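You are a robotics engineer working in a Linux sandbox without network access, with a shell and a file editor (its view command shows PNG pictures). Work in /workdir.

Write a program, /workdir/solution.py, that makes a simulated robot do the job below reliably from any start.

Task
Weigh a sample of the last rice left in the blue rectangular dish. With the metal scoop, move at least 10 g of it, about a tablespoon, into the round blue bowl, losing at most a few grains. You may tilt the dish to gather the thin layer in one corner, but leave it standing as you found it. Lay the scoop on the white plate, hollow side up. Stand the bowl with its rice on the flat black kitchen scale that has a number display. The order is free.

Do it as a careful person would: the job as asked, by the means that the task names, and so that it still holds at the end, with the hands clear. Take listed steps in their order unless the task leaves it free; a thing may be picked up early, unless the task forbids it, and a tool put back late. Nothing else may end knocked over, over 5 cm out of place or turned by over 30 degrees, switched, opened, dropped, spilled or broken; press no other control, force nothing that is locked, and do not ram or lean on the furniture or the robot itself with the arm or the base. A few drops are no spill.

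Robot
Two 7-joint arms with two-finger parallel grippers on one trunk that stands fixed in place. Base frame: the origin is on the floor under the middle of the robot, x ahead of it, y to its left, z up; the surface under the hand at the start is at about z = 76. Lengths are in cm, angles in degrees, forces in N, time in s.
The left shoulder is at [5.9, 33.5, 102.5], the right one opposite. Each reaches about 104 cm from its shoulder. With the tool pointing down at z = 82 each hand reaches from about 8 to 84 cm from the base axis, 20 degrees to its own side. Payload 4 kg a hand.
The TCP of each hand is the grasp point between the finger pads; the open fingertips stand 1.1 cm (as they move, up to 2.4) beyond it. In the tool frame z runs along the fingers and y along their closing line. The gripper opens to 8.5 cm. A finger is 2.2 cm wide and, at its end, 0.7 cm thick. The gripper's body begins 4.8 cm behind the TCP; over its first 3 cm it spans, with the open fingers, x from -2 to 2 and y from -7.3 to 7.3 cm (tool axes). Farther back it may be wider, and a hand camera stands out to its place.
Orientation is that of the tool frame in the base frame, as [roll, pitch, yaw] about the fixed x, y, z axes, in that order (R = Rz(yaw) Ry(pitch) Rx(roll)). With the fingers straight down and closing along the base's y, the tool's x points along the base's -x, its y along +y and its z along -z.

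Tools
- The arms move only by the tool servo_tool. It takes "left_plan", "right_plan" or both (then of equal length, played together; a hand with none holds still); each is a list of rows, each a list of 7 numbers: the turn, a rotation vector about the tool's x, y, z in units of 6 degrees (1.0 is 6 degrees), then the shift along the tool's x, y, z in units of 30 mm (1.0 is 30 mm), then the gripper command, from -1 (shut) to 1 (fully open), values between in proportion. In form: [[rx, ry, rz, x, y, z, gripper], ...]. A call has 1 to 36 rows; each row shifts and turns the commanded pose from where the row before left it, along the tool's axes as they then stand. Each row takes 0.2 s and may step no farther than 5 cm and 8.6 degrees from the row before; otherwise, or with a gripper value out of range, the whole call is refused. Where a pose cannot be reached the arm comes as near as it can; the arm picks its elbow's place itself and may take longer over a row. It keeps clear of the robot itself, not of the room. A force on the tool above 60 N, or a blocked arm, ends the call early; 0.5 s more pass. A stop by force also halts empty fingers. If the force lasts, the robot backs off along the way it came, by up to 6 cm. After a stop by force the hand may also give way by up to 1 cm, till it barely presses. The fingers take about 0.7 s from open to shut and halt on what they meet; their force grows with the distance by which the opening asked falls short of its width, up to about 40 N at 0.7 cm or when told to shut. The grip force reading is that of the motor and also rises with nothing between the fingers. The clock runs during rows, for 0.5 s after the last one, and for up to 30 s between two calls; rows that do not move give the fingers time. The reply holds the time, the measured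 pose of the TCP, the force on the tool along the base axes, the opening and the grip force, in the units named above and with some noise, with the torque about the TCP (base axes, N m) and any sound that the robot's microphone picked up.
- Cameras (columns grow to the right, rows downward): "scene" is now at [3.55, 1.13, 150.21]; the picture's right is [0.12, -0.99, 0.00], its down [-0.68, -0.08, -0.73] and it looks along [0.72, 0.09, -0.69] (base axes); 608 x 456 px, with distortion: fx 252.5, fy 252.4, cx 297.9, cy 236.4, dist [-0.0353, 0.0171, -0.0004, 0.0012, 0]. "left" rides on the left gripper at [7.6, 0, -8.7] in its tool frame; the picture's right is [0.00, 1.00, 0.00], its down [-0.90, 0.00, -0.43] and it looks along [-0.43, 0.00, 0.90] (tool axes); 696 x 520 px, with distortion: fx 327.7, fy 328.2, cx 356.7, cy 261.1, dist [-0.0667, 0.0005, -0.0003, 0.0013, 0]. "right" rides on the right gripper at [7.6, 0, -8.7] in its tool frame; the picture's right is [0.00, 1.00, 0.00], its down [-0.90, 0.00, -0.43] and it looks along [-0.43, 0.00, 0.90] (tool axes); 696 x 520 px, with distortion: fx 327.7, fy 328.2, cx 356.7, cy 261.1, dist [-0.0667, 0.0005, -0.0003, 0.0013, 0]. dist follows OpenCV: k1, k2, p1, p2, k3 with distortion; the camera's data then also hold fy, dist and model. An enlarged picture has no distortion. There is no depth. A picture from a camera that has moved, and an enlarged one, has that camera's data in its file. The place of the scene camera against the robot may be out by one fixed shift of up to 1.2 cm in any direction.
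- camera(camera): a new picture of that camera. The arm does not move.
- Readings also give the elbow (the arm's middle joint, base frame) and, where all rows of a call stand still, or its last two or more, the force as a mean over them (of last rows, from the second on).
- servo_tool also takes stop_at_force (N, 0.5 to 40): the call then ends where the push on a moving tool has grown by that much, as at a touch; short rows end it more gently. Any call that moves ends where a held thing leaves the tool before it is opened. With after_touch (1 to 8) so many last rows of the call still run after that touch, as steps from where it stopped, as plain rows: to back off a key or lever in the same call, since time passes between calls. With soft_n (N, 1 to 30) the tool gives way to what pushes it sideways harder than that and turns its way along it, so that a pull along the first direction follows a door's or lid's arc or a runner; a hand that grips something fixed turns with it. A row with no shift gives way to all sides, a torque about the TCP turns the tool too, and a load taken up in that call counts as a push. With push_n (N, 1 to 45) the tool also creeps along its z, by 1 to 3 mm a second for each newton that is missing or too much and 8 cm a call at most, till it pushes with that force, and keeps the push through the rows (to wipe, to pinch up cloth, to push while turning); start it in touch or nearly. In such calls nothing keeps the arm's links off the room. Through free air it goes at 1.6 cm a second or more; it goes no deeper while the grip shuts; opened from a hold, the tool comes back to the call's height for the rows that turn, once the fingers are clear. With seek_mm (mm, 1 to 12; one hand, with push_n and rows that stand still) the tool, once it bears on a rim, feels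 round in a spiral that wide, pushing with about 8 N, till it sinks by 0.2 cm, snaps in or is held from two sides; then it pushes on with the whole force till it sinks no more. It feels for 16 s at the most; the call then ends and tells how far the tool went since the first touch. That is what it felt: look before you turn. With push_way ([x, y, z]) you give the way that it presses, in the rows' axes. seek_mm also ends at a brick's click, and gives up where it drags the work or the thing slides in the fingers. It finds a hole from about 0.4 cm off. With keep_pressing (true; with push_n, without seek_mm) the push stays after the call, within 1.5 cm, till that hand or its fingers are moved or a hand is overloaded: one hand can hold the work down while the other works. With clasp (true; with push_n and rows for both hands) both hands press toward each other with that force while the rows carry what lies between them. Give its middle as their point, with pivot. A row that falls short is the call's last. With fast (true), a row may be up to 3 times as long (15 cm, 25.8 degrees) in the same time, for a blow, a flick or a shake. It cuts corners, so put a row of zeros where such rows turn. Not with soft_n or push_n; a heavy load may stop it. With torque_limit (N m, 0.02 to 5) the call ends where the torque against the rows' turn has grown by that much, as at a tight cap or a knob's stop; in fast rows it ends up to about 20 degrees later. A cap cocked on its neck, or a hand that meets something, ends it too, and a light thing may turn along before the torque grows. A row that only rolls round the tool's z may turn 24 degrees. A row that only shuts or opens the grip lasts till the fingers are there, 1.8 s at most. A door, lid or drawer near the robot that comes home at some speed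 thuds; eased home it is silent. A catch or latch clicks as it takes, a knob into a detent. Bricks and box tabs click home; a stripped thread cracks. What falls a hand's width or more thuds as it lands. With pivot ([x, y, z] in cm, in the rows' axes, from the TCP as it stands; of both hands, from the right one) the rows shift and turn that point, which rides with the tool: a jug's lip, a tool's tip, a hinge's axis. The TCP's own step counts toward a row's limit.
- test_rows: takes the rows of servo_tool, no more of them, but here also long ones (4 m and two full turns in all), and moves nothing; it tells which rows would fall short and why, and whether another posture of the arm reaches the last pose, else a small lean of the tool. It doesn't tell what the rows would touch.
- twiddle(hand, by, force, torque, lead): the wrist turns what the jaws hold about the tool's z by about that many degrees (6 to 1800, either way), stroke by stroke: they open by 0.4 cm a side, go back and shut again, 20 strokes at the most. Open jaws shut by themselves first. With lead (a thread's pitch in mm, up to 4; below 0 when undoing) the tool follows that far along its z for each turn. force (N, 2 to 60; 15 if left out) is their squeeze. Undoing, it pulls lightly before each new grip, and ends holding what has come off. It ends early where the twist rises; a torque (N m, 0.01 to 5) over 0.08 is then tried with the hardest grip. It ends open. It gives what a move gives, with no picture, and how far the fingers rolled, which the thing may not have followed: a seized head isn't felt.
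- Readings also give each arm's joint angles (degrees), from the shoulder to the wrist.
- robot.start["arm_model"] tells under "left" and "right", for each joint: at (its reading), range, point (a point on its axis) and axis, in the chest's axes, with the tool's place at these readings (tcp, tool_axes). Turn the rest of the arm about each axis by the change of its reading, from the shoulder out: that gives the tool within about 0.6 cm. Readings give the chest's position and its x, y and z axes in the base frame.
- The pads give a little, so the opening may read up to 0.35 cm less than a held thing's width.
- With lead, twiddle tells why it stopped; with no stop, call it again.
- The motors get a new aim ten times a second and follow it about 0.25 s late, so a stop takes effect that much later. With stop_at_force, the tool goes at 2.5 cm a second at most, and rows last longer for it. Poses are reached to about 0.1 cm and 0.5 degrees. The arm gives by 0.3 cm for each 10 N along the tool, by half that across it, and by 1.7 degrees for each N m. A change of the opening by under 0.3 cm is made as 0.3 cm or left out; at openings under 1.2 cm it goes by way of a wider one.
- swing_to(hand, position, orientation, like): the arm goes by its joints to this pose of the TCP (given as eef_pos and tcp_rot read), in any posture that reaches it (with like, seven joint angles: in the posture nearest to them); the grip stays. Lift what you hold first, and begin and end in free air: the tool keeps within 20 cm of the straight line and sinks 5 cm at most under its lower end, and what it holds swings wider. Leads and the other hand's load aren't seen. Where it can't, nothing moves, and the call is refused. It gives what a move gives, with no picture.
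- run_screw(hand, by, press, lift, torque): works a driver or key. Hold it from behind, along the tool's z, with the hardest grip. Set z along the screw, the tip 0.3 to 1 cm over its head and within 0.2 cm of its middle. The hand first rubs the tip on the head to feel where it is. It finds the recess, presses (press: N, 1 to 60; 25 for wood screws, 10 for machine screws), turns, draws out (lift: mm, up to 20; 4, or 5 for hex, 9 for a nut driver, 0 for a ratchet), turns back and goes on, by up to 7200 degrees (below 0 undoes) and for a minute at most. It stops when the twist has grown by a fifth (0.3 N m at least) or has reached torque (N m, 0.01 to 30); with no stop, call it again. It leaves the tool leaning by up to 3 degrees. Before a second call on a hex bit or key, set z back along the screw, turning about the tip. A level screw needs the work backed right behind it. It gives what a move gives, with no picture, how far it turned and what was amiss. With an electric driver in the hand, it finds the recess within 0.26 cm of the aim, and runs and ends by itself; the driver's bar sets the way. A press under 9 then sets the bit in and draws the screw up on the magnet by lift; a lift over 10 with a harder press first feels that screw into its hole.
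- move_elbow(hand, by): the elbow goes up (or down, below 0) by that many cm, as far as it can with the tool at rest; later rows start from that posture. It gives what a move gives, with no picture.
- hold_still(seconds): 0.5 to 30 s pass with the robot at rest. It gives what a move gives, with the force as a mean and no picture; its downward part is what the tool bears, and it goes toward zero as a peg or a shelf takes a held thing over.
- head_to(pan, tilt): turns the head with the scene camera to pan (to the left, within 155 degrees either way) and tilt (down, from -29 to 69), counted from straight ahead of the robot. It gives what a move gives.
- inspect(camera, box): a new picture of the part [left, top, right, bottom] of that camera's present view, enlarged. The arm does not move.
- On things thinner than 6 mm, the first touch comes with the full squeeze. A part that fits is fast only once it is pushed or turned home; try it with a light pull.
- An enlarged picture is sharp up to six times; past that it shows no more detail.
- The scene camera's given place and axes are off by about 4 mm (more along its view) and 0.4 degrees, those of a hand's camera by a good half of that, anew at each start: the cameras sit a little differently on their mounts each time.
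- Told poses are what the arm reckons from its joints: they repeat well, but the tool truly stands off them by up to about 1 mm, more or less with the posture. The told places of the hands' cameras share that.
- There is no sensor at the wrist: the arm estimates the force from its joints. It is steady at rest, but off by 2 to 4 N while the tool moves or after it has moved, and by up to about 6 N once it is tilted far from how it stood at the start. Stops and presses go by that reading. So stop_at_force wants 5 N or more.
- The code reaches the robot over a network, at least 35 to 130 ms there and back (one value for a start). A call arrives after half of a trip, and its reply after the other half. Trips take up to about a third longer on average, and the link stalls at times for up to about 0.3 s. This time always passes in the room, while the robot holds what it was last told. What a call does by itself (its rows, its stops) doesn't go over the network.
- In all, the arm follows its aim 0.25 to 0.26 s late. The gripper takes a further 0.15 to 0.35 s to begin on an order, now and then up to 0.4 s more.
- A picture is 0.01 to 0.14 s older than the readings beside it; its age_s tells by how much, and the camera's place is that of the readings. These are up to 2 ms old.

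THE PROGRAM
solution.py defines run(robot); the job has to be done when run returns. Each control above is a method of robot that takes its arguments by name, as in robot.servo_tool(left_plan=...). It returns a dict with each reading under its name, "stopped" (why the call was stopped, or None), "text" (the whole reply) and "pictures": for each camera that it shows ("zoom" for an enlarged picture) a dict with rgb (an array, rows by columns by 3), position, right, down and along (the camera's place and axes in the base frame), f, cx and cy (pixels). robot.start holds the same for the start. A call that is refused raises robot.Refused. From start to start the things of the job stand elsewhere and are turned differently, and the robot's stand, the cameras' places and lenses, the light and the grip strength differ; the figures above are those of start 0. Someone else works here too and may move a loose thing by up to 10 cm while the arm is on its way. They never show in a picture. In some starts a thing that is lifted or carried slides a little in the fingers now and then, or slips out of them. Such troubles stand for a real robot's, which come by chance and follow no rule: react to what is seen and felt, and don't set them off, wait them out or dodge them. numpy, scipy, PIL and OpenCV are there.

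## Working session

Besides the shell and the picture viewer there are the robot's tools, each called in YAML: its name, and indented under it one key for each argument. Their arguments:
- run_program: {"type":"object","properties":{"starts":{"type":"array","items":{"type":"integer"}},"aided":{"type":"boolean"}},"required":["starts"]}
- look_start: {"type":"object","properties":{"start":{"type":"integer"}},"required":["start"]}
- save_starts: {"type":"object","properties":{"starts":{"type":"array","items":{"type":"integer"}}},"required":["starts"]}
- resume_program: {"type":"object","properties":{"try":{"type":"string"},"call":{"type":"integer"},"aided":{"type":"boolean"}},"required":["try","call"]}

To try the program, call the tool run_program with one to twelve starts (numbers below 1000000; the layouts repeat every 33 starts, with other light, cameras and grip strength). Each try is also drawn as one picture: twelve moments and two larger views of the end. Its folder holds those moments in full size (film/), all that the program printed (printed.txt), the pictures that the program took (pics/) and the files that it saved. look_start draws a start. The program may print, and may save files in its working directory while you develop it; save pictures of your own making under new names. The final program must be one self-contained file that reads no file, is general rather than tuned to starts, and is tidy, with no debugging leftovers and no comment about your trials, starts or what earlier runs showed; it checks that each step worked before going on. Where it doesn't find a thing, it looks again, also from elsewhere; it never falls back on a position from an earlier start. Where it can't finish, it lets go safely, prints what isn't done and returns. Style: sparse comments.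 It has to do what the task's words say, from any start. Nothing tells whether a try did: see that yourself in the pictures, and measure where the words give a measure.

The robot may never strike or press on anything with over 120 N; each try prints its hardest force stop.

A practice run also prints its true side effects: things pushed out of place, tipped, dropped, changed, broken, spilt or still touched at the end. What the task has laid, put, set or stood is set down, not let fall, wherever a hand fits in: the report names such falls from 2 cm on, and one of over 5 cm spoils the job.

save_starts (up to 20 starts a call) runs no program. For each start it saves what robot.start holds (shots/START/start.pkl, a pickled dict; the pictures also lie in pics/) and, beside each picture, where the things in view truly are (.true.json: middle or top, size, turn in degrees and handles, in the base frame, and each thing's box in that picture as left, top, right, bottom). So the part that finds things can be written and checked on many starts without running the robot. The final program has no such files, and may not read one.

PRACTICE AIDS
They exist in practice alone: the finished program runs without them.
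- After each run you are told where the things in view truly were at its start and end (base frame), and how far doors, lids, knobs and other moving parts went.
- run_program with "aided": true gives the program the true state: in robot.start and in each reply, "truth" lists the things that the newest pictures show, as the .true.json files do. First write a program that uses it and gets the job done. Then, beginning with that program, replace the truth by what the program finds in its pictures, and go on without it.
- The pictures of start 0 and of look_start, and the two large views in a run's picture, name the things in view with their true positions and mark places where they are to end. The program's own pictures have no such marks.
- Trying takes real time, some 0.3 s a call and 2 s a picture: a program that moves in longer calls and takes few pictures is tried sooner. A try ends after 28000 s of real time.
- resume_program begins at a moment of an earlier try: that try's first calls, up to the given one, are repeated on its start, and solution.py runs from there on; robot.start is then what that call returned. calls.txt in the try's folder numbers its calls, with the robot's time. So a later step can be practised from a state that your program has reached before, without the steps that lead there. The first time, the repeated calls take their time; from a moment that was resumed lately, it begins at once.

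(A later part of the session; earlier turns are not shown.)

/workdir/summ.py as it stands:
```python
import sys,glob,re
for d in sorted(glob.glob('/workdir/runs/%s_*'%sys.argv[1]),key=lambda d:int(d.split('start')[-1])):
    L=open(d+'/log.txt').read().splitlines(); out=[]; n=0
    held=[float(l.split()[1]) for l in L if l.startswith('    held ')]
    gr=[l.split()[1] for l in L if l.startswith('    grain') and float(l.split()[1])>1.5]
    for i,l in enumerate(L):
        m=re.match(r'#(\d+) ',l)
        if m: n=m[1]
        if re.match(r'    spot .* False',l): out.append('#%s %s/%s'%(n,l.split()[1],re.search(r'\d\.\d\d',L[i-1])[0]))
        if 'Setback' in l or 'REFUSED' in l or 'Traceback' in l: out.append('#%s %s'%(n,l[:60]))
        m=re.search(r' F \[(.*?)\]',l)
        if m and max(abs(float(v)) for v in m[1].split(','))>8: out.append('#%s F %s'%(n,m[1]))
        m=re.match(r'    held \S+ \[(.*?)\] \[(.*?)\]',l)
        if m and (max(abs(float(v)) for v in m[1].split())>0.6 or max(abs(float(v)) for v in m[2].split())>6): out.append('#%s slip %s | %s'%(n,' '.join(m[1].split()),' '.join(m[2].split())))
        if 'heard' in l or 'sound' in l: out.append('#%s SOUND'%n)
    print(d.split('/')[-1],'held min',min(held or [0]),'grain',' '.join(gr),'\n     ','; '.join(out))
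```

run_program:
  starts: [102,116,122,130,99,100,103,106,107,109,110,111]
  aided: true

```text
start 102: the program ran to its end; ended at 116 s after 62 calls; force stops 0; side effects: none; picture: runs/020_start102/film.png
truly, at the start (base frame, cm): flour scoop middle [60.0, 22.0, 78.1], turned -180.0 degrees; oven dish middle [59.0, 2.0, 79.0], turned 90.0 degrees; cereal bowl middle [60.0, -23.0, 79.4], turned -87.0 degrees; side plate middle [58.9, 45.7, 77.0], turned -168.0 degrees; kitchen scale pan top [66.6, -46.0, 77.8], turned -90.0 degrees; slow cooker heat dial middle [76.1, 36.0, 81.2], turned to 210.0 degrees (shut 210.0, open 0.0); sandwich press switch middle [70.7, -23.0, 78.8], turned to -7.0 degrees (shut -7.0, open 7.0); kitchen scale tare button middle [56.2, -51.5, 77.9], slid to -0.0 (shut 0.0, open 0.2); kitchen scale middle [64.8, -46.0, 76.9], turned -90.0 degrees; slow cooker lid middle [89.1, 36.0, 96.5], turned -90.0 degrees
truly, at the end (base frame, cm): flour scoop middle [56.8, 47.8, 78.9], turned 149.0 degrees; oven dish middle [59.0, 2.0, 79.0], turned 90.0 degrees; cereal bowl middle [66.9, -46.1, 81.2], turned -86.0 degrees; side plate middle [58.9, 45.8, 77.0], turned -169.0 degrees; kitchen scale pan top [66.6, -46.0, 77.8], turned -90.0 degrees; kitchen scale tare button middle [56.2, -51.5, 77.9], slid to -0.0 (shut 0.0, open 0.2); kitchen scale middle [64.8, -46.0, 76.9], turned -90.0 degrees; induction plate heat dial middle [66.6, 76.1, 79.7], turned to 210.0 degrees (shut 210.0, open 0.0); rice tub middle [84.8, -46.0, 82.0], turned -90.0 degrees; slow cooker heat dial middle [76.1, 36.0, 81.2], turned to 210.0 degrees (shut 210.0, open 0.0); sandwich press switch middle [70.7, -23.0, 78.8], turned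 to -7.0 degrees (shut -7.0, open 7.0); slow cooker lid middle [89.1, 36.0, 96.5], turned -90.0 degrees
truly, parts that move: slow cooker heat dial turns from 210 (shut) to 0 (open) degrees: 210 at the start, 210 to 210 on the way, 210 at the end; sandwich press switch turns from -7 (shut) to 7 (open) degrees: -7 at the start, -7 to -7 on the way, -7 at the end; kitchen scale tare button slides from 0 (shut) to 2 (open) mm: -0 at the start, -0 to -0 on the way, -0 at the end; sandwich press plate turns from 0 (shut) to 100 (open) degrees: -0 at the start, -0 to -0 on the way, -0 at the end; induction plate heat dial turns from 210 (shut) to 0 (open) degrees: 210 at the start, 210 to 210 on the way, 210 at the end

start 116: the program ran to its end; ended at 156 s after 80 calls; force stops 0; side effects: none; picture: runs/020_start116/film.png
truly, at the start (base frame, cm): flour scoop middle [66.5, 24.2, 78.1], turned 175.0 degrees; oven dish middle [61.0, -1.2, 79.0], turned 95.0 degrees; cereal bowl middle [65.5, -26.5, 79.4], turned 173.0 degrees; side plate middle [66.2, 45.2, 77.0], turned -18.0 degrees; sandwich press switch middle [75.7, -23.0, 78.8], turned to -7.0 degrees (shut -7.0, open 7.0); kitchen scale tare button middle [61.2, -51.5, 77.9], slid to -0.0 (shut 0.0, open 0.2); kitchen scale middle [69.8, -46.0, 76.9], turned -90.0 degrees; slow cooker heat dial middle [81.1, 36.0, 81.2], turned to 210.0 degrees (shut 210.0, open 0.0); sandwich press plate middle [87.1, -12.0, 85.3], turned to -0.0 degrees (shut 0.0, open 100.0)
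truly, at the end (base frame, cm): flour scoop middle [63.3, 46.8, 78.8], turned 160.0 degrees; oven dish middle [61.0, -1.2, 79.0], turned 95.0 degrees; cereal bowl middle [71.7, -46.2, 81.2], turned 172.0 degrees; side plate middle [66.2, 45.2, 77.0], turned -18.0 degrees; kitchen scale pan top [71.6, -46.0, 77.8], turned -90.0 degrees; kitchen scale tare button middle [61.2, -51.5, 77.9], slid to -0.0 (shut 0.0, open 0.2); kitchen scale middle [69.8, -46.0, 76.9], turned -90.0 degrees; slow cooker heat dial middle [81.1, 36.0, 81.2], turned to 210.0 degrees (shut 210.0, open 0.0); induction plate heat dial middle [71.7, 76.0, 79.7], turned to 210.0 degrees (shut 210.0, open 0.0); rice tub middle [89.8, -46.0, 82.0], turned -90.0 degrees
truly, parts that move: sandwich press switch turns from -7 (shut) to 7 (open) degrees: -7 at the start, -7 to -7 on the way, -7 at the end; kitchen scale tare button slides from 0 (shut) to 2 (open) mm: -0 at the start, -0 to -0 on the way, -0 at the end; slow cooker heat dial turns from 210 (shut) to 0 (open) degrees: 210 at the start, 210 to 210 on the way, 210 at the end; sandwich press plate turns from 0 (shut) to 100 (open) degrees: -0 at the start, -0 to -0 on the way, -0 at the end; induction plate heat dial turns from 210 (shut) to 0 (open) degrees: 210 at the start, 210 to 210 on the way, 210 at the end

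start 122: the program ran to its end; ended at 139 s after 77 calls; force stops 0; side effects: scoop was dropped, not set down; flour scoop was let fall 5 cm into its place; picture: runs/020_start122/film.png
truly, at the start (base frame, cm): flour scoop middle [60.0, 22.0, 78.1], turned -180.0 degrees; oven dish middle [59.0, 2.0, 79.0], turned 90.0 degrees; cereal bowl middle [53.9, -23.3, 79.4], turned 1.0 degrees; side plate middle [65.1, 53.3, 77.0], turned -1.0 degrees; kitchen scale pan top [66.6, -46.0, 77.8], turned -90.0 degrees; slow cooker heat dial middle [76.1, 36.0, 81.2], turned to 210.0 degrees (shut 210.0, open 0.0); sandwich press switch middle [70.7, -23.0, 78.8], turned to -7.0 degrees (shut -7.0, open 7.0); kitchen scale tare button middle [56.2, -51.5, 77.9], slid to -0.0 (shut 0.0, open 0.2); kitchen scale middle [64.8, -46.0, 76.9], turned -90.0 degrees; slow cooker lid middle [89.1, 36.0, 96.5], turned -90.0 degrees; sandwich press plate middle [82.1, -12.0, 85.3], turned to -0.0 degrees (shut 0.0, open 100.0); slow cooker middle [89.1, 36.0, 85.0], turned -90.0 degrees
truly, at the end (base frame, cm): flour scoop middle [50.6, -20.0, 84.1], turned 129.0 degrees; oven dish middle [59.0, 2.0, 79.0], turned 90.0 degrees; cereal bowl middle [53.9, -23.3, 79.4], turned 1.0 degrees; side plate middle [65.1, 53.3, 77.0], turned -1.0 degrees; kitchen scale pan top [66.6, -46.0, 77.8], turned -90.0 degrees; kitchen scale tare button middle [56.2, -51.5, 77.9], slid to -0.0 (shut 0.0, open 0.2); kitchen scale middle [64.8, -46.0, 76.9], turned -90.0 degrees; sandwich press switch middle [70.7, -23.0, 78.8], turned to -7.0 degrees (shut -7.0, open 7.0); sandwich press plate middle [82.1, -12.0, 85.3], turned to -0.0 degrees (shut 0.0, open 100.0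); rice tub middle [84.8, -46.0, 82.0], turned -90.0 degrees
truly, parts that move: slow cooker heat dial turns from 210 (shut) to 0 (open) degrees: 210 at the start, 210 to 210 on the way, 210 at the end; sandwich press switch turns from -7 (shut) to 7 (open) degrees: -7 at the start, -7 to -7 on the way, -7 at the end; kitchen scale tare button slides from 0 (shut) to 2 (open) mm: -0 at the start, -0 to -0 on the way, -0 at the end; sandwich press plate turns from 0 (shut) to 100 (open) degrees: -0 at the start, -0 to -0 on the way, -0 at the end
Setback: a move was stopped (stopped in row 15 (left hand): the held thing left the tool; the commanded pose is now the measured one).
Setback: a pose was out of reach.
Setback: a pose was out of reach.
Setback: a pose was out of reach.
Setback: a pose was out of reach.
Not done: moving 10 g of rice into the bowl.
Setback: a pose was out of reach.
Setback: a pose was out of reach.
Setback: a pose was out of reach.
Setback: a pose was out of reach.
Not done: laying the scoop on the plate.
Setback: a pose was out of reach.
Setback: a pose was out of reach.
Setback: a pose was out of reach.
Setback: a pose was out of reach.
Not done: standing the bowl on the scale.

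start 130: the program ran to its end; ended at 142 s after 75 calls; force stops 0; side effects: none; picture: runs/020_start130/film.png
truly, at the start (base frame, cm): flour scoop middle [61.3, 36.1, 78.1], turned 57.0 degrees; oven dish middle [59.0, 7.0, 79.0], turned 90.0 degrees; cereal bowl middle [53.6, -16.3, 79.4], turned -168.0 degrees; side plate middle [57.8, 59.8, 77.0], turned -1.0 degrees; kitchen scale pan top [66.6, -41.0, 77.8], turned -90.0 degrees; sandwich press switch middle [70.7, -18.0, 78.8], turned to -7.0 degrees (shut -7.0, open 7.0); kitchen scale middle [64.8, -41.0, 76.9], turned -90.0 degrees; sandwich press plate middle [82.1, -7.0, 85.3], turned to -0.0 degrees (shut 0.0, open 100.0); kitchen scale tare button middle [56.2, -46.5, 77.9], slid to -0.0 (shut 0.0, open 0.2); slow cooker heat dial middle [76.1, 41.0, 81.2], turned to 210.0 degrees (shut 210.0, open 0.0); sandwich press middle [84.4, -7.0, 79.4], turned -90.0 degrees; slow cooker lid middle [89.1, 41.0, 96.5], turned -90.0 degrees; rice tub middle [84.8, -41.0, 82.0], turned -90.0 degrees
truly, at the end (base frame, cm): flour scoop middle [55.0, 60.9, 78.9], turned 170.0 degrees; oven dish middle [59.0, 7.0, 79.0], turned 90.0 degrees; cereal bowl middle [66.8, -41.0, 81.2], turned -169.0 degrees; side plate middle [57.8, 59.8, 77.0], turned -1.0 degrees; kitchen scale pan top [66.6, -41.0, 77.8], turned -90.0 degrees; kitchen scale tare button middle [56.2, -46.5, 77.9], slid to -0.0 (shut 0.0, open 0.2); kitchen scale middle [64.8, -41.0, 76.9], turned -90.0 degrees; induction plate heat dial middle [66.6, 81.1, 79.7], turned to 210.0 degrees (shut 210.0, open 0.0); rice tub middle [84.8, -41.0, 82.0], turned -90.0 degrees; sandwich press switch middle [70.7,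 -18.0, 78.8], turned to -7.0 degrees (shut -7.0, open 7.0)
truly, parts that move: sandwich press switch turns from -7 (shut) to 7 (open) degrees: -7 at the start, -7 to -7 on the way, -7 at the end; sandwich press plate turns from 0 (shut) to 100 (open) degrees: -0 at the start, -0 to -0 on the way, -0 at the end; kitchen scale tare button slides from 0 (shut) to 2 (open) mm: -0 at the start, -0 to -0 on the way, -0 at the end; slow cooker heat dial turns from 210 (shut) to 0 (open) degrees: 210 at the start, 210 to 210 on the way, 210 at the end; induction plate heat dial turns from 210 (shut) to 0 (open) degrees: 210 at the start, 210 to 210 on the way, 210 at the end

start 99: the program ran to its end; ended at 121 s after 62 calls; force stops 0; side effects: none; picture: runs/020_start99/film.png
truly, at the start (base frame, cm): flour scoop middle [61.8, 31.4, 78.1], turned -165.0 degrees; oven dish middle [59.0, 7.0, 79.0], turned 90.0 degrees; cereal bowl middle [55.5, -20.1, 79.4], turned 74.0 degrees; side plate middle [62.5, 54.8, 77.0], turned -80.0 degrees; kitchen scale pan top [66.6, -41.0, 77.8], turned -90.0 degrees; sandwich press switch middle [70.7, -18.0, 78.8], turned to -7.0 degrees (shut -7.0, open 7.0); kitchen scale tare button middle [56.2, -46.5, 77.9], slid to -0.0 (shut 0.0, open 0.2); kitchen scale middle [64.8, -41.0, 76.9], turned -90.0 degrees; slow cooker heat dial middle [76.1, 41.0, 81.2], turned to 210.0 degrees (shut 210.0, open 0.0); sandwich press plate middle [82.1, -7.0, 85.3], turned to -0.0 degrees (shut 0.0, open 100.0); slow cooker lid middle [89.1, 41.0, 96.5], turned -90.0 degrees
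truly, at the end (base frame, cm): flour scoop middle [60.3, 56.0, 78.9], turned 173.0 degrees; oven dish middle [59.0, 6.9, 79.0], turned 90.0 degrees; cereal bowl middle [66.6, -41.1, 81.2], turned 72.0 degrees; side plate middle [62.5, 54.8, 77.0], turned -80.0 degrees; kitchen scale pan top [66.6, -41.0, 77.8], turned -90.0 degrees; kitchen scale tare button middle [56.2, -46.5, 77.9], slid to -0.0 (shut 0.0, open 0.2); kitchen scale middle [64.8, -41.0, 76.9], turned -90.0 degrees; rice tub middle [84.8, -41.0, 82.0], turned -90.0 degrees; induction plate heat dial middle [66.6, 81.1, 79.7], turned to 210.0 degrees (shut 210.0, open 0.0); slow cooker heat dial middle [76.1, 41.0, 81.2], turned to 210.0 degrees (shut 210.0, open 0.0); sandwich press switch middle [70.7, -18.0, 78.8], turned to -7.0 degrees (shut -7.0, open 7.0)
truly, parts that move: sandwich press switch turns from -7 (shut) to 7 (open) degrees: -7 at the start, -7 to -7 on the way, -7 at the end; kitchen scale tare button slides from 0 (shut) to 2 (open) mm: -0 at the start, -0 to -0 on the way, -0 at the end; slow cooker heat dial turns from 210 (shut) to 0 (open) degrees: 210 at the start, 210 to 210 on the way, 210 at the end; sandwich press plate turns from 0 (shut) to 100 (open) degrees: -0 at the start, -0 to -0 on the way, -0 at the end; induction plate heat dial turns from 210 (shut) to 0 (open) degrees: 210 at the start, 210 to 210 on the way, 210 at the end

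start 100: the program ran to its end; ended at 156 s after 78 calls; force stops 0; side effects: none; picture: runs/020_start100/film.png
truly, at the start (base frame, cm): flour scoop middle [65.0, 30.8, 78.1], turned 2.0 degrees; oven dish middle [59.0, 12.0, 79.0], turned 90.0 degrees; cereal bowl middle [53.8, -12.1, 79.4], turned 1.0 degrees; side plate middle [60.5, 54.4, 77.0], turned -17.0 degrees; kitchen scale pan top [66.6, -36.0, 77.8], turned -90.0 degrees; sandwich press switch middle [70.7, -13.0, 78.8], turned to -7.0 degrees (shut -7.0, open 7.0); kitchen scale middle [64.8, -36.0, 76.9], turned -90.0 degrees; kitchen scale tare button middle [56.2, -41.5, 77.9], slid to -0.0 (shut 0.0, open 0.2); sandwich press plate middle [82.1, -2.0, 85.3], turned to -0.0 degrees (shut 0.0, open 100.0); sandwich press middle [84.4, -2.0, 79.4], turned -90.0 degrees; rice tub middle [84.8, -36.0, 82.0], turned -90.0 degrees
truly, at the end (base frame, cm): flour scoop middle [57.8, 56.2, 78.8], turned 160.0 degrees; oven dish middle [59.0, 12.0, 79.0], turned 90.0 degrees; cereal bowl middle [66.7, -36.1, 81.2], turned -2.0 degrees; side plate middle [60.5, 54.4, 77.0], turned -17.0 degrees; kitchen scale pan top [66.6, -36.0, 77.8], turned -90.0 degrees; kitchen scale tare button middle [56.2, -41.5, 77.9], slid to -0.0 (shut 0.0, open 0.2); kitchen scale middle [64.8, -36.0, 76.9], turned -90.0 degrees; rice tub middle [84.8, -36.0, 82.0], turned -90.0 degrees; slow cooker heat dial middle [76.1, 46.0, 81.2], turned to 210.0 degrees (shut 210.0, open 0.0); induction plate heat dial middle [66.6, 86.1, 79.7], turned to 210.0 degrees (shut 210.0, open 0.0)
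truly, parts that move: sandwich press switch turns from -7 (shut) to 7 (open) degrees: -7 at the start, -7 to -7 on the way, -7 at the end; kitchen scale tare button slides from 0 (shut) to 2 (open) mm: -0 at the start, -0 to -0 on the way, -0 at the end; sandwich press plate turns from 0 (shut) to 100 (open) degrees: -0 at the start, -0 to -0 on the way, -0 at the end; slow cooker heat dial turns from 210 (shut) to 0 (open) degrees: 210 at the start, 210 to 210 on the way, 210 at the end; induction plate heat dial turns from 210 (shut) to 0 (open) degrees: 210 at the start, 210 to 210 on the way, 210 at the end

start 103: the program ran to its end; ended at 138 s after 62 calls; force stops 0; side effects: none; picture: runs/020_start103/film.png
truly, at the start (base frame, cm): flour scoop middle [70.0, 17.0, 78.1], turned 180.0 degrees; oven dish middle [67.1, -4.4, 79.0], turned 82.0 degrees; cereal bowl middle [66.0, -31.7, 79.4], turned 9.0 degrees; side plate middle [74.1, 37.8, 77.0], turned 92.0 degrees; kitchen scale tare button middle [66.2, -56.5, 77.9], slid to -0.0 (shut 0.0, open 0.2); sandwich press switch middle [80.7, -28.0, 78.8], turned to -7.0 degrees (shut -7.0, open 7.0); kitchen scale middle [74.8, -51.0, 76.9], turned -90.0 degrees; induction plate heat dial middle [76.7, 71.0, 79.7], turned to 210.0 degrees (shut 210.0, open 0.0)
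truly, at the end (base frame, cm): flour scoop middle [71.8, 39.4, 78.9], turned 160.0 degrees; oven dish middle [67.1, -4.4, 79.0], turned 82.0 degrees; cereal bowl middle [76.6, -51.1, 81.2], turned 10.0 degrees; side plate middle [74.1, 37.8, 77.0], turned 92.0 degrees; kitchen scale pan top [76.6, -51.0, 77.8], turned -90.0 degrees; kitchen scale tare button middle [66.2, -56.5, 77.9], slid to -0.0 (shut 0.0, open 0.2); kitchen scale middle [74.8, -51.0, 76.9], turned -90.0 degrees; slow cooker heat dial middle [86.1, 31.0, 81.2], turned to 210.0 degrees (shut 210.0, open 0.0)
truly, parts that move: kitchen scale tare button slides from 0 (shut) to 2 (open) mm: -0 at the start, -0 to -0 on the way, -0 at the end; sandwich press switch turns from -7 (shut) to 7 (open) degrees: -7 at the start, -7 to -7 on the way, -7 at the end; induction plate heat dial turns from 210 (shut) to 0 (open) degrees: 210 at the start, 210 to 210 on the way, 210 at the end; slow cooker heat dial turns from 210 (shut) to 0 (open) degrees: 210 at the start, 210 to 210 on the way, 210 at the end; sandwich press plate turns from 0 (shut) to 100 (open) degrees: -0 at the start, -0 to -0 on the way, -0 at the end

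start 106: the program ran to its end; ended at 122 s after 62 calls; force stops 0; side effects: none; picture: runs/020_start106/film.png
truly, at the start (base frame, cm): flour scoop middle [60.0, 22.0, 78.1], turned -180.0 degrees; oven dish middle [59.0, 2.0, 79.0], turned 90.0 degrees; cereal bowl middle [53.1, -20.6, 79.4], turned 180.0 degrees; side plate middle [58.9, 53.0, 77.0], turned 168.0 degrees; kitchen scale pan top [66.6, -46.0, 77.8], turned -90.0 degrees; sandwich press switch middle [70.7, -23.0, 78.8], turned to -7.0 degrees (shut -7.0, open 7.0); slow cooker heat dial middle [76.1, 36.0, 81.2], turned to 210.0 degrees (shut 210.0, open 0.0); kitchen scale middle [64.8, -46.0, 76.9], turned -90.0 degrees; sandwich press plate middle [82.1, -12.0, 85.3], turned to -0.0 degrees (shut 0.0, open 100.0); kitchen scale tare button middle [56.2, -51.5, 77.9], slid to -0.0 (shut 0.0, open 0.2); slow cooker lid middle [89.1, 36.0, 96.5], turned -90.0 degrees; sandwich press middle [84.4, -12.0, 79.4], turned -90.0 degrees; slow cooker middle [89.1, 36.0, 85.0], turned -90.0 degrees
truly, at the end (base frame, cm): flour scoop middle [56.4, 54.6, 78.8], turned 161.0 degrees; oven dish middle [59.0, 2.0, 79.0], turned 90.0 degrees; cereal bowl middle [66.8, -46.0, 81.2], turned -178.0 degrees; side plate middle [58.9, 53.0, 77.0], turned 168.0 degrees; kitchen scale pan top [66.6, -46.0, 77.8], turned -90.0 degrees; kitchen scale tare button middle [56.2, -51.5, 77.9], slid to -0.0 (shut 0.0, open 0.2); kitchen scale middle [64.8, -46.0, 76.9], turned -90.0 degrees; induction plate heat dial middle [66.6, 76.1, 79.7], turned to 210.0 degrees (shut 210.0, open 0.0); rice tub middle [84.8, -46.0, 82.0], turned -90.0 degrees; sandwich press switch middle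 [70.7, -23.0, 78.8], turned to -7.0 degrees (shut -7.0, open 7.0)
truly, parts that move: sandwich press switch turns from -7 (shut) to 7 (open) degrees: -7 at the start, -7 to -7 on the way, -7 at the end; slow cooker heat dial turns from 210 (shut) to 0 (open) degrees: 210 at the start, 210 to 210 on the way, 210 at the end; sandwich press plate turns from 0 (shut) to 100 (open) degrees: -0 at the start, -0 to -0 on the way, -0 at the end; kitchen scale tare button slides from 0 (shut) to 2 (open) mm: -0 at the start, -0 to -0 on the way, -0 at the end; induction plate heat dial turns from 210 (shut) to 0 (open) degrees: 210 at the start, 210 to 210 on the way, 210 at the end

start 107: the program ran to its end; ended at 121 s after 64 calls; force stops 0; side effects: none; picture: runs/020_start107/film.png
truly, at the start (base frame, cm): flour scoop middle [60.0, 32.0, 78.1], turned -180.0 degrees; oven dish middle [59.0, 12.0, 79.0], turned 90.0 degrees; cereal bowl middle [54.5, -13.9, 79.4], turned -18.0 degrees; side plate middle [58.4, 57.0, 77.0], turned 57.0 degrees; kitchen scale pan top [66.6, -36.0, 77.8], turned -90.0 degrees; sandwich press switch middle [70.7, -13.0, 78.8], turned to -7.0 degrees (shut -7.0, open 7.0); sandwich press plate middle [82.1, -2.0, 85.3], turned to -0.0 degrees (shut 0.0, open 100.0); kitchen scale middle [64.8, -36.0, 76.9], turned -90.0 degrees; kitchen scale tare button middle [56.2, -41.5, 77.9], slid to -0.0 (shut 0.0, open 0.2); sandwich press middle [84.4, -2.0, 79.4], turned -90.0 degrees; slow cooker heat dial middle [76.1, 46.0, 81.2], turned to 210.0 degrees (shut 210.0, open 0.0); rice tub middle [84.8, -36.0, 82.0], turned -90.0 degrees
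truly, at the end (base frame, cm): flour scoop middle [56.4, 58.3, 79.0], turned 159.0 degrees; oven dish middle [59.0, 12.0, 79.0], turned 90.0 degrees; cereal bowl middle [66.8, -36.0, 81.2], turned -13.0 degrees; side plate middle [58.4, 57.0, 77.0], turned 57.0 degrees; kitchen scale pan top [66.7, -36.0, 77.8], turned -90.0 degrees; kitchen scale tare button middle [56.3, -41.5, 77.9], slid to -0.0 (shut 0.0, open 0.2); kitchen scale middle [64.9, -36.0, 76.9], turned -90.0 degrees; rice tub middle [84.8, -36.0, 82.0], turned -90.0 degrees; induction plate heat dial middle [66.6, 86.1, 79.7], turned to 210.0 degrees (shut 210.0, open 0.0); slow cooker heat dial middle [76.1, 46.0, 81.2], turned to 210.0 degrees (shut 210.0, open 0.0); sandwich press switch middle [70.7, -13.0, 78.8], turned to -7.0 degrees (shut -7.0, open 7.0)
truly, parts that move: sandwich press switch turns from -7 (shut) to 7 (open) degrees: -7 at the start, -7 to -7 on the way, -7 at the end; sandwich press plate turns from 0 (shut) to 100 (open) degrees: -0 at the start, -0 to -0 on the way, -0 at the end; kitchen scale tare button slides from 0 (shut) to 2 (open) mm: -0 at the start, -0 to -0 on the way, -0 at the end; slow cooker heat dial turns from 210 (shut) to 0 (open) degrees: 210 at the start, 210 to 210 on the way, 210 at the end; induction plate heat dial turns from 210 (shut) to 0 (open) degrees: 210 at the start, 210 to 210 on the way, 210 at the end

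start 109: the program ran to its end; ended at 148 s after 79 calls; force stops 0; side effects: none; picture: runs/020_start109/film.png
truly, at the start (base frame, cm): flour scoop middle [60.0, 27.0, 78.1], turned -180.0 degrees; oven dish middle [59.3, 4.7, 79.0], turned 83.0 degrees; cereal bowl middle [53.6, -18.7, 79.4], turned 90.0 degrees; side plate middle [55.4, 46.8, 77.0], turned -99.0 degrees; kitchen scale pan top [66.6, -41.0, 77.8], turned -90.0 degrees; sandwich press switch middle [70.7, -18.0, 78.8], turned to -7.0 degrees (shut -7.0, open 7.0); kitchen scale tare button middle [56.2, -46.5, 77.9], slid to -0.0 (shut 0.0, open 0.2); kitchen scale middle [64.8, -41.0, 76.9], turned -90.0 degrees; sandwich press plate middle [82.1, -7.0, 85.3], turned to -0.0 degrees (shut 0.0, open 100.0)
truly, at the end (base frame, cm): flour scoop middle [53.5, 49.7, 78.9], turned 132.0 degrees; oven dish middle [59.3, 4.7, 79.0], turned 83.0 degrees; cereal bowl middle [66.5, -41.0, 81.2], turned 90.0 degrees; side plate middle [55.1, 47.3, 77.0], turned -108.0 degrees; kitchen scale pan top [66.6, -41.0, 77.8], turned -90.0 degrees; kitchen scale tare button middle [56.2, -46.5, 77.9], slid to -0.0 (shut 0.0, open 0.2); kitchen scale middle [64.8, -41.0, 76.9], turned -90.0 degrees; rice tub middle [84.8, -41.0, 82.0], turned -90.0 degrees; slow cooker heat dial middle [76.1, 41.0, 81.2], turned to 210.0 degrees (shut 210.0, open 0.0); induction plate heat dial middle [66.6, 81.1, 79.7], turned to 210.0 degrees (shut 210.0, open 0.0); sandwich press switch middle [70.7, -18.0, 78.8], turned to -7.0 degrees (shut -7.0, open 7.0)
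truly, parts that move: sandwich press switch turns from -7 (shut) to 7 (open) degrees: -7 at the start, -7 to -7 on the way, -7 at the end; kitchen scale tare button slides from 0 (shut) to 2 (open) mm: -0 at the start, -0 to -0 on the way, -0 at the end; sandwich press plate turns from 0 (shut) to 100 (open) degrees: -0 at the start, -0 to -0 on the way, -0 at the end; slow cooker heat dial turns from 210 (shut) to 0 (open) degrees: 210 at the start, 210 to 210 on the way, 210 at the end; induction plate heat dial turns from 210 (shut) to 0 (open) degrees: 210 at the start, 210 to 210 on the way, 210 at the end

start 110: the program ran to its end; ended at 119 s after 67 calls; force stops 0; side effects: none; picture: runs/020_start110/film.png
truly, at the start (base frame, cm): flour scoop middle [60.0, 27.0, 78.1], turned -180.0 degrees; oven dish middle [59.0, 7.0, 79.0], turned 90.0 degrees; cereal bowl middle [58.4, -18.0, 79.4], turned 122.0 degrees; side plate middle [59.9, 52.6, 77.0], turned -38.0 degrees; kitchen scale pan top [66.6, -41.0, 77.8], turned -90.0 degrees; sandwich press switch middle [70.7, -18.0, 78.8], turned to -7.0 degrees (shut -7.0, open 7.0); kitchen scale middle [64.8, -41.0, 76.9], turned -90.0 degrees; kitchen scale tare button middle [56.2, -46.5, 77.9], slid to -0.0 (shut 0.0, open 0.2); sandwich press plate middle [82.1, -7.0, 85.3], turned to -0.0 degrees (shut 0.0, open 100.0); slow cooker heat dial middle [76.1, 41.0, 81.2], turned to 210.0 degrees (shut 210.0, open 0.0); sandwich press middle [84.4, -7.0, 79.4], turned -90.0 degrees; rice tub middle [84.8, -41.0, 82.0], turned -90.0 degrees
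truly, at the end (base frame, cm): flour scoop middle [57.7, 54.3, 78.9], turned 159.0 degrees; oven dish middle [59.0, 7.0, 79.0], turned 90.0 degrees; cereal bowl middle [66.6, -41.0, 81.2], turned 125.0 degrees; side plate middle [59.9, 52.6, 77.0], turned -38.0 degrees; kitchen scale pan top [66.6, -41.0, 77.8], turned -90.0 degrees; kitchen scale tare button middle [56.2, -46.5, 77.9], slid to -0.0 (shut 0.0, open 0.2); kitchen scale middle [64.8, -41.0, 76.9], turned -90.0 degrees; rice tub middle [84.8, -41.0, 82.0], turned -90.0 degrees; induction plate heat dial middle [66.6, 81.1, 79.7], turned to 210.0 degrees (shut 210.0, open 0.0); slow cooker heat dial middle [76.1, 41.0, 81.2], turned to 210.0 degrees (shut 210.0, open 0.0); sandwich press switch middle [70.7, -18.0, 78.8], turned to -7.0 degrees (shut -7.0, open 7.0)
truly, parts that move: sandwich press switch turns from -7 (shut) to 7 (open) degrees: -7 at the start, -7 to -7 on the way, -7 at the end; kitchen scale tare button slides from 0 (shut) to 2 (open) mm: -0 at the start, -0 to -0 on the way, -0 at the end; sandwich press plate turns from 0 (shut) to 100 (open) degrees: -0 at the start, -0 to -0 on the way, -0 at the end; slow cooker heat dial turns from 210 (shut) to 0 (open) degrees: 210 at the start, 210 to 210 on the way, 210 at the end; induction plate heat dial turns from 210 (shut) to 0 (open) degrees: 210 at the start, 210 to 210 on the way, 210 at the end

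start 111: the program ran to its end; ended at 232 s after 100 calls; force stops 0; side effects: scoop on the floor; spilled 11 ml or g; scoop was dropped, not set down; something was spilt; picture: runs/020_start111/film.png
truly, at the start (base frame, cm): flour scoop middle [60.0, 32.0, 78.1], turned -180.0 degrees; oven dish middle [59.0, 12.0, 79.0], turned 90.0 degrees; cereal bowl middle [54.7, -14.5, 79.4], turned -139.0 degrees; side plate middle [57.1, 51.8, 77.0], turned 97.0 degrees; kitchen scale pan top [66.6, -36.0, 77.8], turned -90.0 degrees; sandwich press switch middle [70.7, -13.0, 78.8], turned to -7.0 degrees (shut -7.0, open 7.0); kitchen scale middle [64.8, -36.0, 76.9], turned -90.0 degrees; kitchen scale tare button middle [56.2, -41.5, 77.9], slid to -0.0 (shut 0.0, open 0.2); sandwich press plate middle [82.1, -2.0, 85.3], turned to -0.0 degrees (shut 0.0, open 100.0); slow cooker heat dial middle [76.1, 46.0, 81.2], turned to 210.0 degrees (shut 210.0, open 0.0); sandwich press middle [84.4, -2.0, 79.4], turned -90.0 degrees; slow cooker lid middle [89.1, 46.0, 96.5], turned -90.0 degrees; rice tub middle [84.8, -36.0, 82.0], turned -90.0 degrees
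truly, at the end (base frame, cm): flour scoop middle [56.2, -5.3, 2.1], turned 108.0 degrees; oven dish middle [59.0, 11.9, 79.0], turned 90.0 degrees; cereal bowl middle [66.8, -36.1, 81.2], turned -145.0 degrees; side plate middle [57.1, 51.8, 77.0], turned 97.0 degrees; kitchen scale pan top [66.6, -36.0, 77.8], turned -90.0 degrees; kitchen scale tare button middle [56.2, -41.5, 77.9], slid to -0.0 (shut 0.0, open 0.2); kitchen scale middle [64.8, -36.0, 76.9], turned -90.0 degrees; rice tub middle [84.8, -36.0, 82.0], turned -90.0 degrees; sandwich press switch middle [70.7, -13.0, 78.8], turned to -7.0 degrees (shut -7.0, open 7.0)
truly, parts that move: sandwich press switch turns from -7 (shut) to 7 (open) degrees: -7 at the start, -7 to -7 on the way, -7 at the end; kitchen scale tare button slides from 0 (shut) to 2 (open) mm: -0 at the start, -0 to -0 on the way, -0 at the end; sandwich press plate turns from 0 (shut) to 100 (open) degrees: -0 at the start, -0 to -0 on the way, -0 at the end; slow cooker heat dial turns from 210 (shut) to 0 (open) degrees: 210 at the start, 210 to 210 on the way, 210 at the end
Setback: a pose was out of reach.
Setback: a pose was out of reach.
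Setback: a pose was out of reach.
Setback: a pose was out of reach.
Setback: a pose was out of reach.
Setback: a pose was out of reach.
Setback: a move was stopped (stopped in row 2 (left hand): the held thing left the tool; the commanded pose is now the measured one).
Setback: the scoop could not be taken.
Not done: moving 10 g of rice into the bowl.
Setback: a pose was out of reach.
Setback: a pose was out of reach.
Setback: a pose was out of reach.
Setback: a pose was out of reach.
Not done: laying the scoop on the plate.
```

```bash
cd /workdir && python3 summ.py 020 | cut -c1-420; echo; grep -v "TEXT" runs/020_start122/log.txt | sed -n '17,200p' | grep -v "spot\|grain" | head -62 | sed -E "s/array\(|\)|'err', //g" | cut -c1-190
```

```text
020_start99 held min 0.77 grain 7.9 8.4 3.8 6.4 7.0 7.1 52.5 
      #16 slip -0.26 0.32 0.09 | 1.1 7.4 -1.3; #22 slip 0.1 0.04 -0.15 | -7.8 -3.2 -2.3; #29 slip 0.04 -0.08 0.1 | 13.4 4.2 2.8
020_start100 held min 0.85 grain 6.6 6.3 9.1 8.7 44.0 
      
020_start102 held min 0.89 grain 6.7 6.6 8.3 8.2 50.9 
      
020_start103 held min 0.82 grain 2.4 8.8 9.1 9.2 8.9 49.9 
      
020_start106 held min 0.73 grain 12.0 10.0 11.5 6.2 41.2 
      #31 slip -0.14 -0.14 0.28 | 6.3 4.5 2.
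020_start107 held min 0.79 grain 8.0 7.5 8.5 8.6 51.9 
      #12 slip -0.43 0.12 -0.94 | 0.9 15.4 2.1; #42 slip 0.36 -0.01 -0.83 | -0.7 5.5 0.1
020_start109 held min 0.82 grain 8.0 7.7 5.9 5.6 5.3 5.3 50.8 
      #9 slip 0.84 0.26 -0.3 | 2.2 0.9 0.4; #38 dish/0.50
020_start110 held min 0.79 grain 2.0 8.2 8.0 8.2 8.0 49.8 
      #35 slip -0.2 -0.03 0.15 | 5. 6.1 0.1; #50 bowl/0.62; #55 bowl/0.62
020_start111 held min 0.7 grain 10.4 
      #16 slip -1.03 0.18 -0.81 | -0.2 3.9 -1.8; #18 slip 1.65 0.14 -0.28 | -8.5 53.6 7.4; #20 Setback: a pose was out of reach.; #22 Setback: a pose was out of reach.; #23 Setback: a pose was out of reach.; #25 Setback: a pose was out of reach.; #26 Setback: a pose was out of reach.; #28 Setback: a pose was out of reach.; #29 Setback: a move was stopped (stopped in row 2 (left hand): t; #32 scoop/0.62; #36 scoop/0.5
020_start116 held min 0.79 grain 1.9 5.8 8.5 7.0 6.8 4.4 4.4 54.4 
      #9 slip 0.08 0.15 -0.32 | 6.2 1. 0.7; #16 slip -0.23 0.08 -0.24 | 2.6 7.6 1.2; #53 plate/0.28; #58 plate/0.46
020_start122 held min 0.74 grain 5.6 7.7 5.6 9.9 
      #22 slip -0.19 0.16 -0.63 | 4.4 9.3 0.; #25 slip 0.2 0.02 -0.51 | -8. -4.2 1.3; #33 Setback: a move was stopped (stopped in row 15 (left hand): ; #36 scoop/0.59; #38 scoop/0.58; #41 Setback: a pose was out of reach.; #42 Setback: a pose was out of reach.; #43 Setback: a pose was out of reach.; #44 Setback: a pose was out of reach.; #45 Setback: a pose was out of reach.; #46 Setback: a pose was out of reach.; #4
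020_start130 held min 0.81 grain 7.6 7.6 9.0 9.0 50.8 
      #23 slip -0.36 0.14 -0.63 | 7.3 4.6 0.8; #51 slip 0.24 0.01 -0.45 | -1.3 10.7 -0.6

#5 t=14.8 close_on_scoop left rows=25 [55.16, 20.85, 83.5] F [-0.1, -0.7, 0.4] op 4.92 0.2 [54, 46, 35, 138, -10, -41, -31] 
#5 t=14.8 close_on_scoop right rows=25 [47.8, -43.52, 110.33] F [0.2, 0.4, -0.2] op 8.51 0.1 [-30, 21, 7, 78, -32, 94, 152] 
#6 close_on_scoop {'camera': 'left'}
    find scoop 0.87 seen 0.84 [60.01 21.75] 0 ([ 0.01, -0.25], -180.0, 0
#7 t=18.9  left rows=4 [54.77, 21.71, 78.65] F [0.1, 0.2, -0.7] op 4.92 0.1 [47, 55, 30, 140, -6, -55, -33] 
#8 t=20.7 close_on_scoop/set_fingers left rows=1 [54.77, 21.71, 78.64] F [-0.2, 0.3, -0.8] op 2.04 22.0 [47, 55, 30, 140, -6, -55, -33] 
#9 look_past_scoop {'camera': 'left'}
    held 0.87 [0.23 0.06 0.1 ] [3.2 2.3 1. ] lip [71.32 21.58 75.5 ] ([ 0.26, -0.16, -0.12], [ 0.18, -0.1 ,  0.17], [60.0, 22.0, 78.1]
#10 t=22.9  left rows=5 [54.92, 21.72, 91.7] F [0.0, -0.5, -1.2] op 2.04 22.2 [56, 28, 42, 138, -3, -29, -22] 
#11 t=26.5  left rows=15 [58.5, 16.12, 97.6] F [-0.9, 0.4, 0.2] op 2.04 21.5 [-3, 31, -10, 85, -26, 58, 104] 
#12 look_past_scoop {'camera': 'left'}
    held 0.94 [ 0.    0.01 -0.17] [-1.3 -1.5  0.1] lip [58.86  2.05 88.22] ([-0.01, -0.19, -0.22], [ 0.05, -0.17, -0.09], [58.8, 11.5, 95.0]
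    find dish 0.74 seen 0.53 [59.21  1.93] 90 ([ 0.21, -0.07], 90.0, 0
#13 t=28.4  left rows=3 [58.5, 15.28, 92.15] F [-1.7, 0.8, -0.1] op 2.04 22.8 [13, 34, -1, 83, -8, 54, 87] 
#14 t=33.4  left rows=22 [58.57, 9.7, 86.09] F [-0.9, 0.6, -1.6] op 2.0 22.4 [-15, 48, -30, 94, -34, 36, 119] 
#15 t=35.2  left rows=6 [58.57, 10.32, 93.54] F [-0.1, 0.6, -1.7] op 2.0 22.5 [-15, 40, -29, 91, -32, 45, 112] 
#16 look_past_scoop {'camera': 'left'}
    held 0.78 [-0.31  0.01  0.24] [-1.7  5.9  1.2] lip [58.97 -4.74 86.67] ([-0.03, -0.02,  0.2 ], [ 0.01, -0.11,  0.55], [58.9, 5.4, 91.6]
#17 t=38.3  left rows=10 [54.61, -8.51, 93.29] F [-0.6, 0.8, -0.3] op 2.0 23.0 [0, 46, -35, 89, -37, 33, 110] 
#18 look_past_scoop {'camera': 'left'}
    held 0.91 [ 0.21  0.03 -0.22] [ 1.2 -0.8 -0.1] lip [ 53.35 -24.48  88.11] ([-0.04, -0.24,  0.02], [ 0.01, -0.2 ,  0.15], [54.4, -13.6, 91.9]
#19 watch_bowl/enlarge {'camera': 'right', 'box': [207, 39, 526, 276]}
    find bowl 0.82 seen 0.72 [ 54.04 -22.7 ] 0 ([0.14, 0.6 ], 1.0, 0
#20 t=44.6  left rows=23 [54.24, -17.63, 96.07] F [-2.4, 0.1, 0.0] op 2.0 22.0 [34, 48, 12, 66, -60, 66, -69] 
#21 t=47.0  left rows=9 [54.8, -10.54, 95.37] F [-1.7, -0.4, -1.0] op 2.0 21.6 [11, 57, -4, 81, -82, 76, -29] 
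#22 look_past_scoop {'camera': 'left'}
    held 0.83 [-0.19  0.16 -0.63] [4.4 9.3 0. ] lip [ 53.02 -25.91  88.62] ([ 0.02, -0.25,  0.03], [-0.09, -0.09,  0.  ], [54.0, -15.3, 93.1]
#23 t=49.3  left rows=5 [54.43, -17.09, 103.87] F [-0.6, 0.6, -0.6] op 2.0 21.9 [48, 46, 39, 56, -64, 81, -85] 
#24 t=55.3  left rows=26 [56.16, 15.63, 98.18] F [-0.9, 0.3, -0.2] op 1.78 23.3 [7, 32, 17, 90, -53, 72, 125] 
#25 look_past_scoop {'camera': 'left'}
    held 0.85 [ 0.2   0.02 -0.51] [-8.  -4.2  1.3] lip [56.53  1.55 88.49] ([ 0.01, -0.28, -0.32], [ 0.16, -0.23, -0.34], [56.6, 11.4, 94.9]
    find dish 0.81 seen 0.63 [59.19  1.87] 90 ([ 0.19, -0.13], 90.0, 0
#26 t=57.2  left rows=3 [55.87, 14.6, 92.92] F [-0.6, 1.0, -0.4] op 1.78 22.7 [24, 30, 22, 93, -36, 56, 117] 
#27 t=62.2  left rows=22 [55.91, 9.56, 87.08] F [-0.3, 0.7, -1.3] op 1.63 22.8 [0, 45, 1, 101, -72, 58, 157] 
#28 t=64.0  left rows=6 [55.81, 10.23, 94.61] F [-0.8, 1.3, -0.3] op 1.63 22.9 [0, 37, 2, 99, -66, 63, 146] 
#29 look_past_scoop {'camera': 'left'}
    held 0.74 [ 0.11 -0.06 -0.12] [-1.4  3.   1.1] lip [56.5  -5.41 87.15] ([-0.02, -0.21, -0.02], [ 0.01, -0.17, -0.04], [56.4, 5.2, 91.7]
#30 t=67.1  left rows=10 [54.87, -7.92, 94.62] F [-1.9, 1.1, -0.8] op 1.59 22.0 [15, 41, -3, 92, -73, 52, 141] 
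#31 look_past_scoop {'camera': 'left'}
    held 0.86 [ 0.32  0.09 -0.41] [-1.6 -0.1  0.2] lip [ 54.43 -24.12  87.51] ([-0.07, -0.33, -0.06], [-0.04, -0.21, -0.28], [55.2, -13.2, 91.6]
#32 watch_bowl/enlarge {'camera': 'right', 'box': [213, 39, 529, 276]}
    find bowl 0.87 seen 0.71 [ 53.98 -22.68] 0 ([0.08, 0.62], 1.0, 0
#33 t=71.2  left rows=23 [50.84, -13.62, 95.42] F [-2.0, 1.0, 0.9] op 0.0 19.1 [47, 40, 26, 79, -56, 60, 10] stopped in row 15 (left hand: the held thing left the tool; the commanded pose is
Setback: a move was stopped (stopped in row 15 (left hand: the held thing left the tool; the commanded pose is now the measured one.
#34 t=72.0 regroup/set_fingers left rows=1 [50.85, -13.6, 95.41] F [-2.0, 1.3, 0.8] op 0.0 18.9 [47, 40, 26, 79, -56, 60, 10] 
#35 t=74.9  left rows=11 [38.04, 0.29, 109.0] F [-0.2, -0.1, -0.1] op 4.92 0.1 [58, 0, 20, 107, -15, 43, 52] 
#36 view_from_above {'camera': 'left'}
    find scoop 0.65 seen 0.89 [ 50.45 -31.55] -85 ([ -0.15, -11.55], 129.0, 34
    find scoop 0.67 seen 1.00 [ 43.12 -30.67] -91 ([ -7.48, -10.67], 129.0, 34
    find scoop 0.55 seen 0.72 [ 46.37 -31.7 ] -89 ([ -4.23, -11.7 ], 129.0, 34
    find scoop 0.54 seen 0.97 [44.77 -1.11] 89 ([-5.83, 18.89], 129.0, 34
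    find scoop 0.63 seen 0.78 [ 41.87 -30.76] -95 ([ -8.73, -10.76], 129.0, 34
    find scoop 0.59 seen 0.83 [ 41.52 -27.47] -94 ([-9.08, -7.47], 129.0, 34
#37 t=80.8  left rows=4 [42.85, 8.98, 109.62] F [-0.9, 0.0, 0.7] op 4.92 0.0 [49, 6, 26, 94, -14, 66, 61] 
#38 view_from_above {'camera': 'left'}
    find scoop 0.54 seen 1.00 [51.6  -3.65] -103 ([ 1.  , 16.35], 129.0, 34
    find scoop 0.60 seen 0.27 [ 40.72 -24.19] 180 ([-9.88, -4.19], 129.0, 34
    find scoop 0.59 seen 0.27 [ 41.02 -21.91] -167 ([-9.58, -1.91], 129.0, 34
    find scoop 0.57 seen 0.49 [ 55.5  -15.31] -5 ([4.9 , 4.69], 129.0, 34
    find scoop 0.50 seen 0.35 [ 49.64 -19.75] 10 ([-0.96,  0.25], 129.0, 34
    find scoop 0.58 seen 0.27 [ 42.38 -20.42] -176 ([-8.22, -0.42], 129.0, 34
#39 t=86.1  left rows=4 [34.01, -5.77, 108.73] F [0.3, -0.1, 0.2] op 4.92 0.1 [59, -2, 12, 118, -27, 23, 56] 
```

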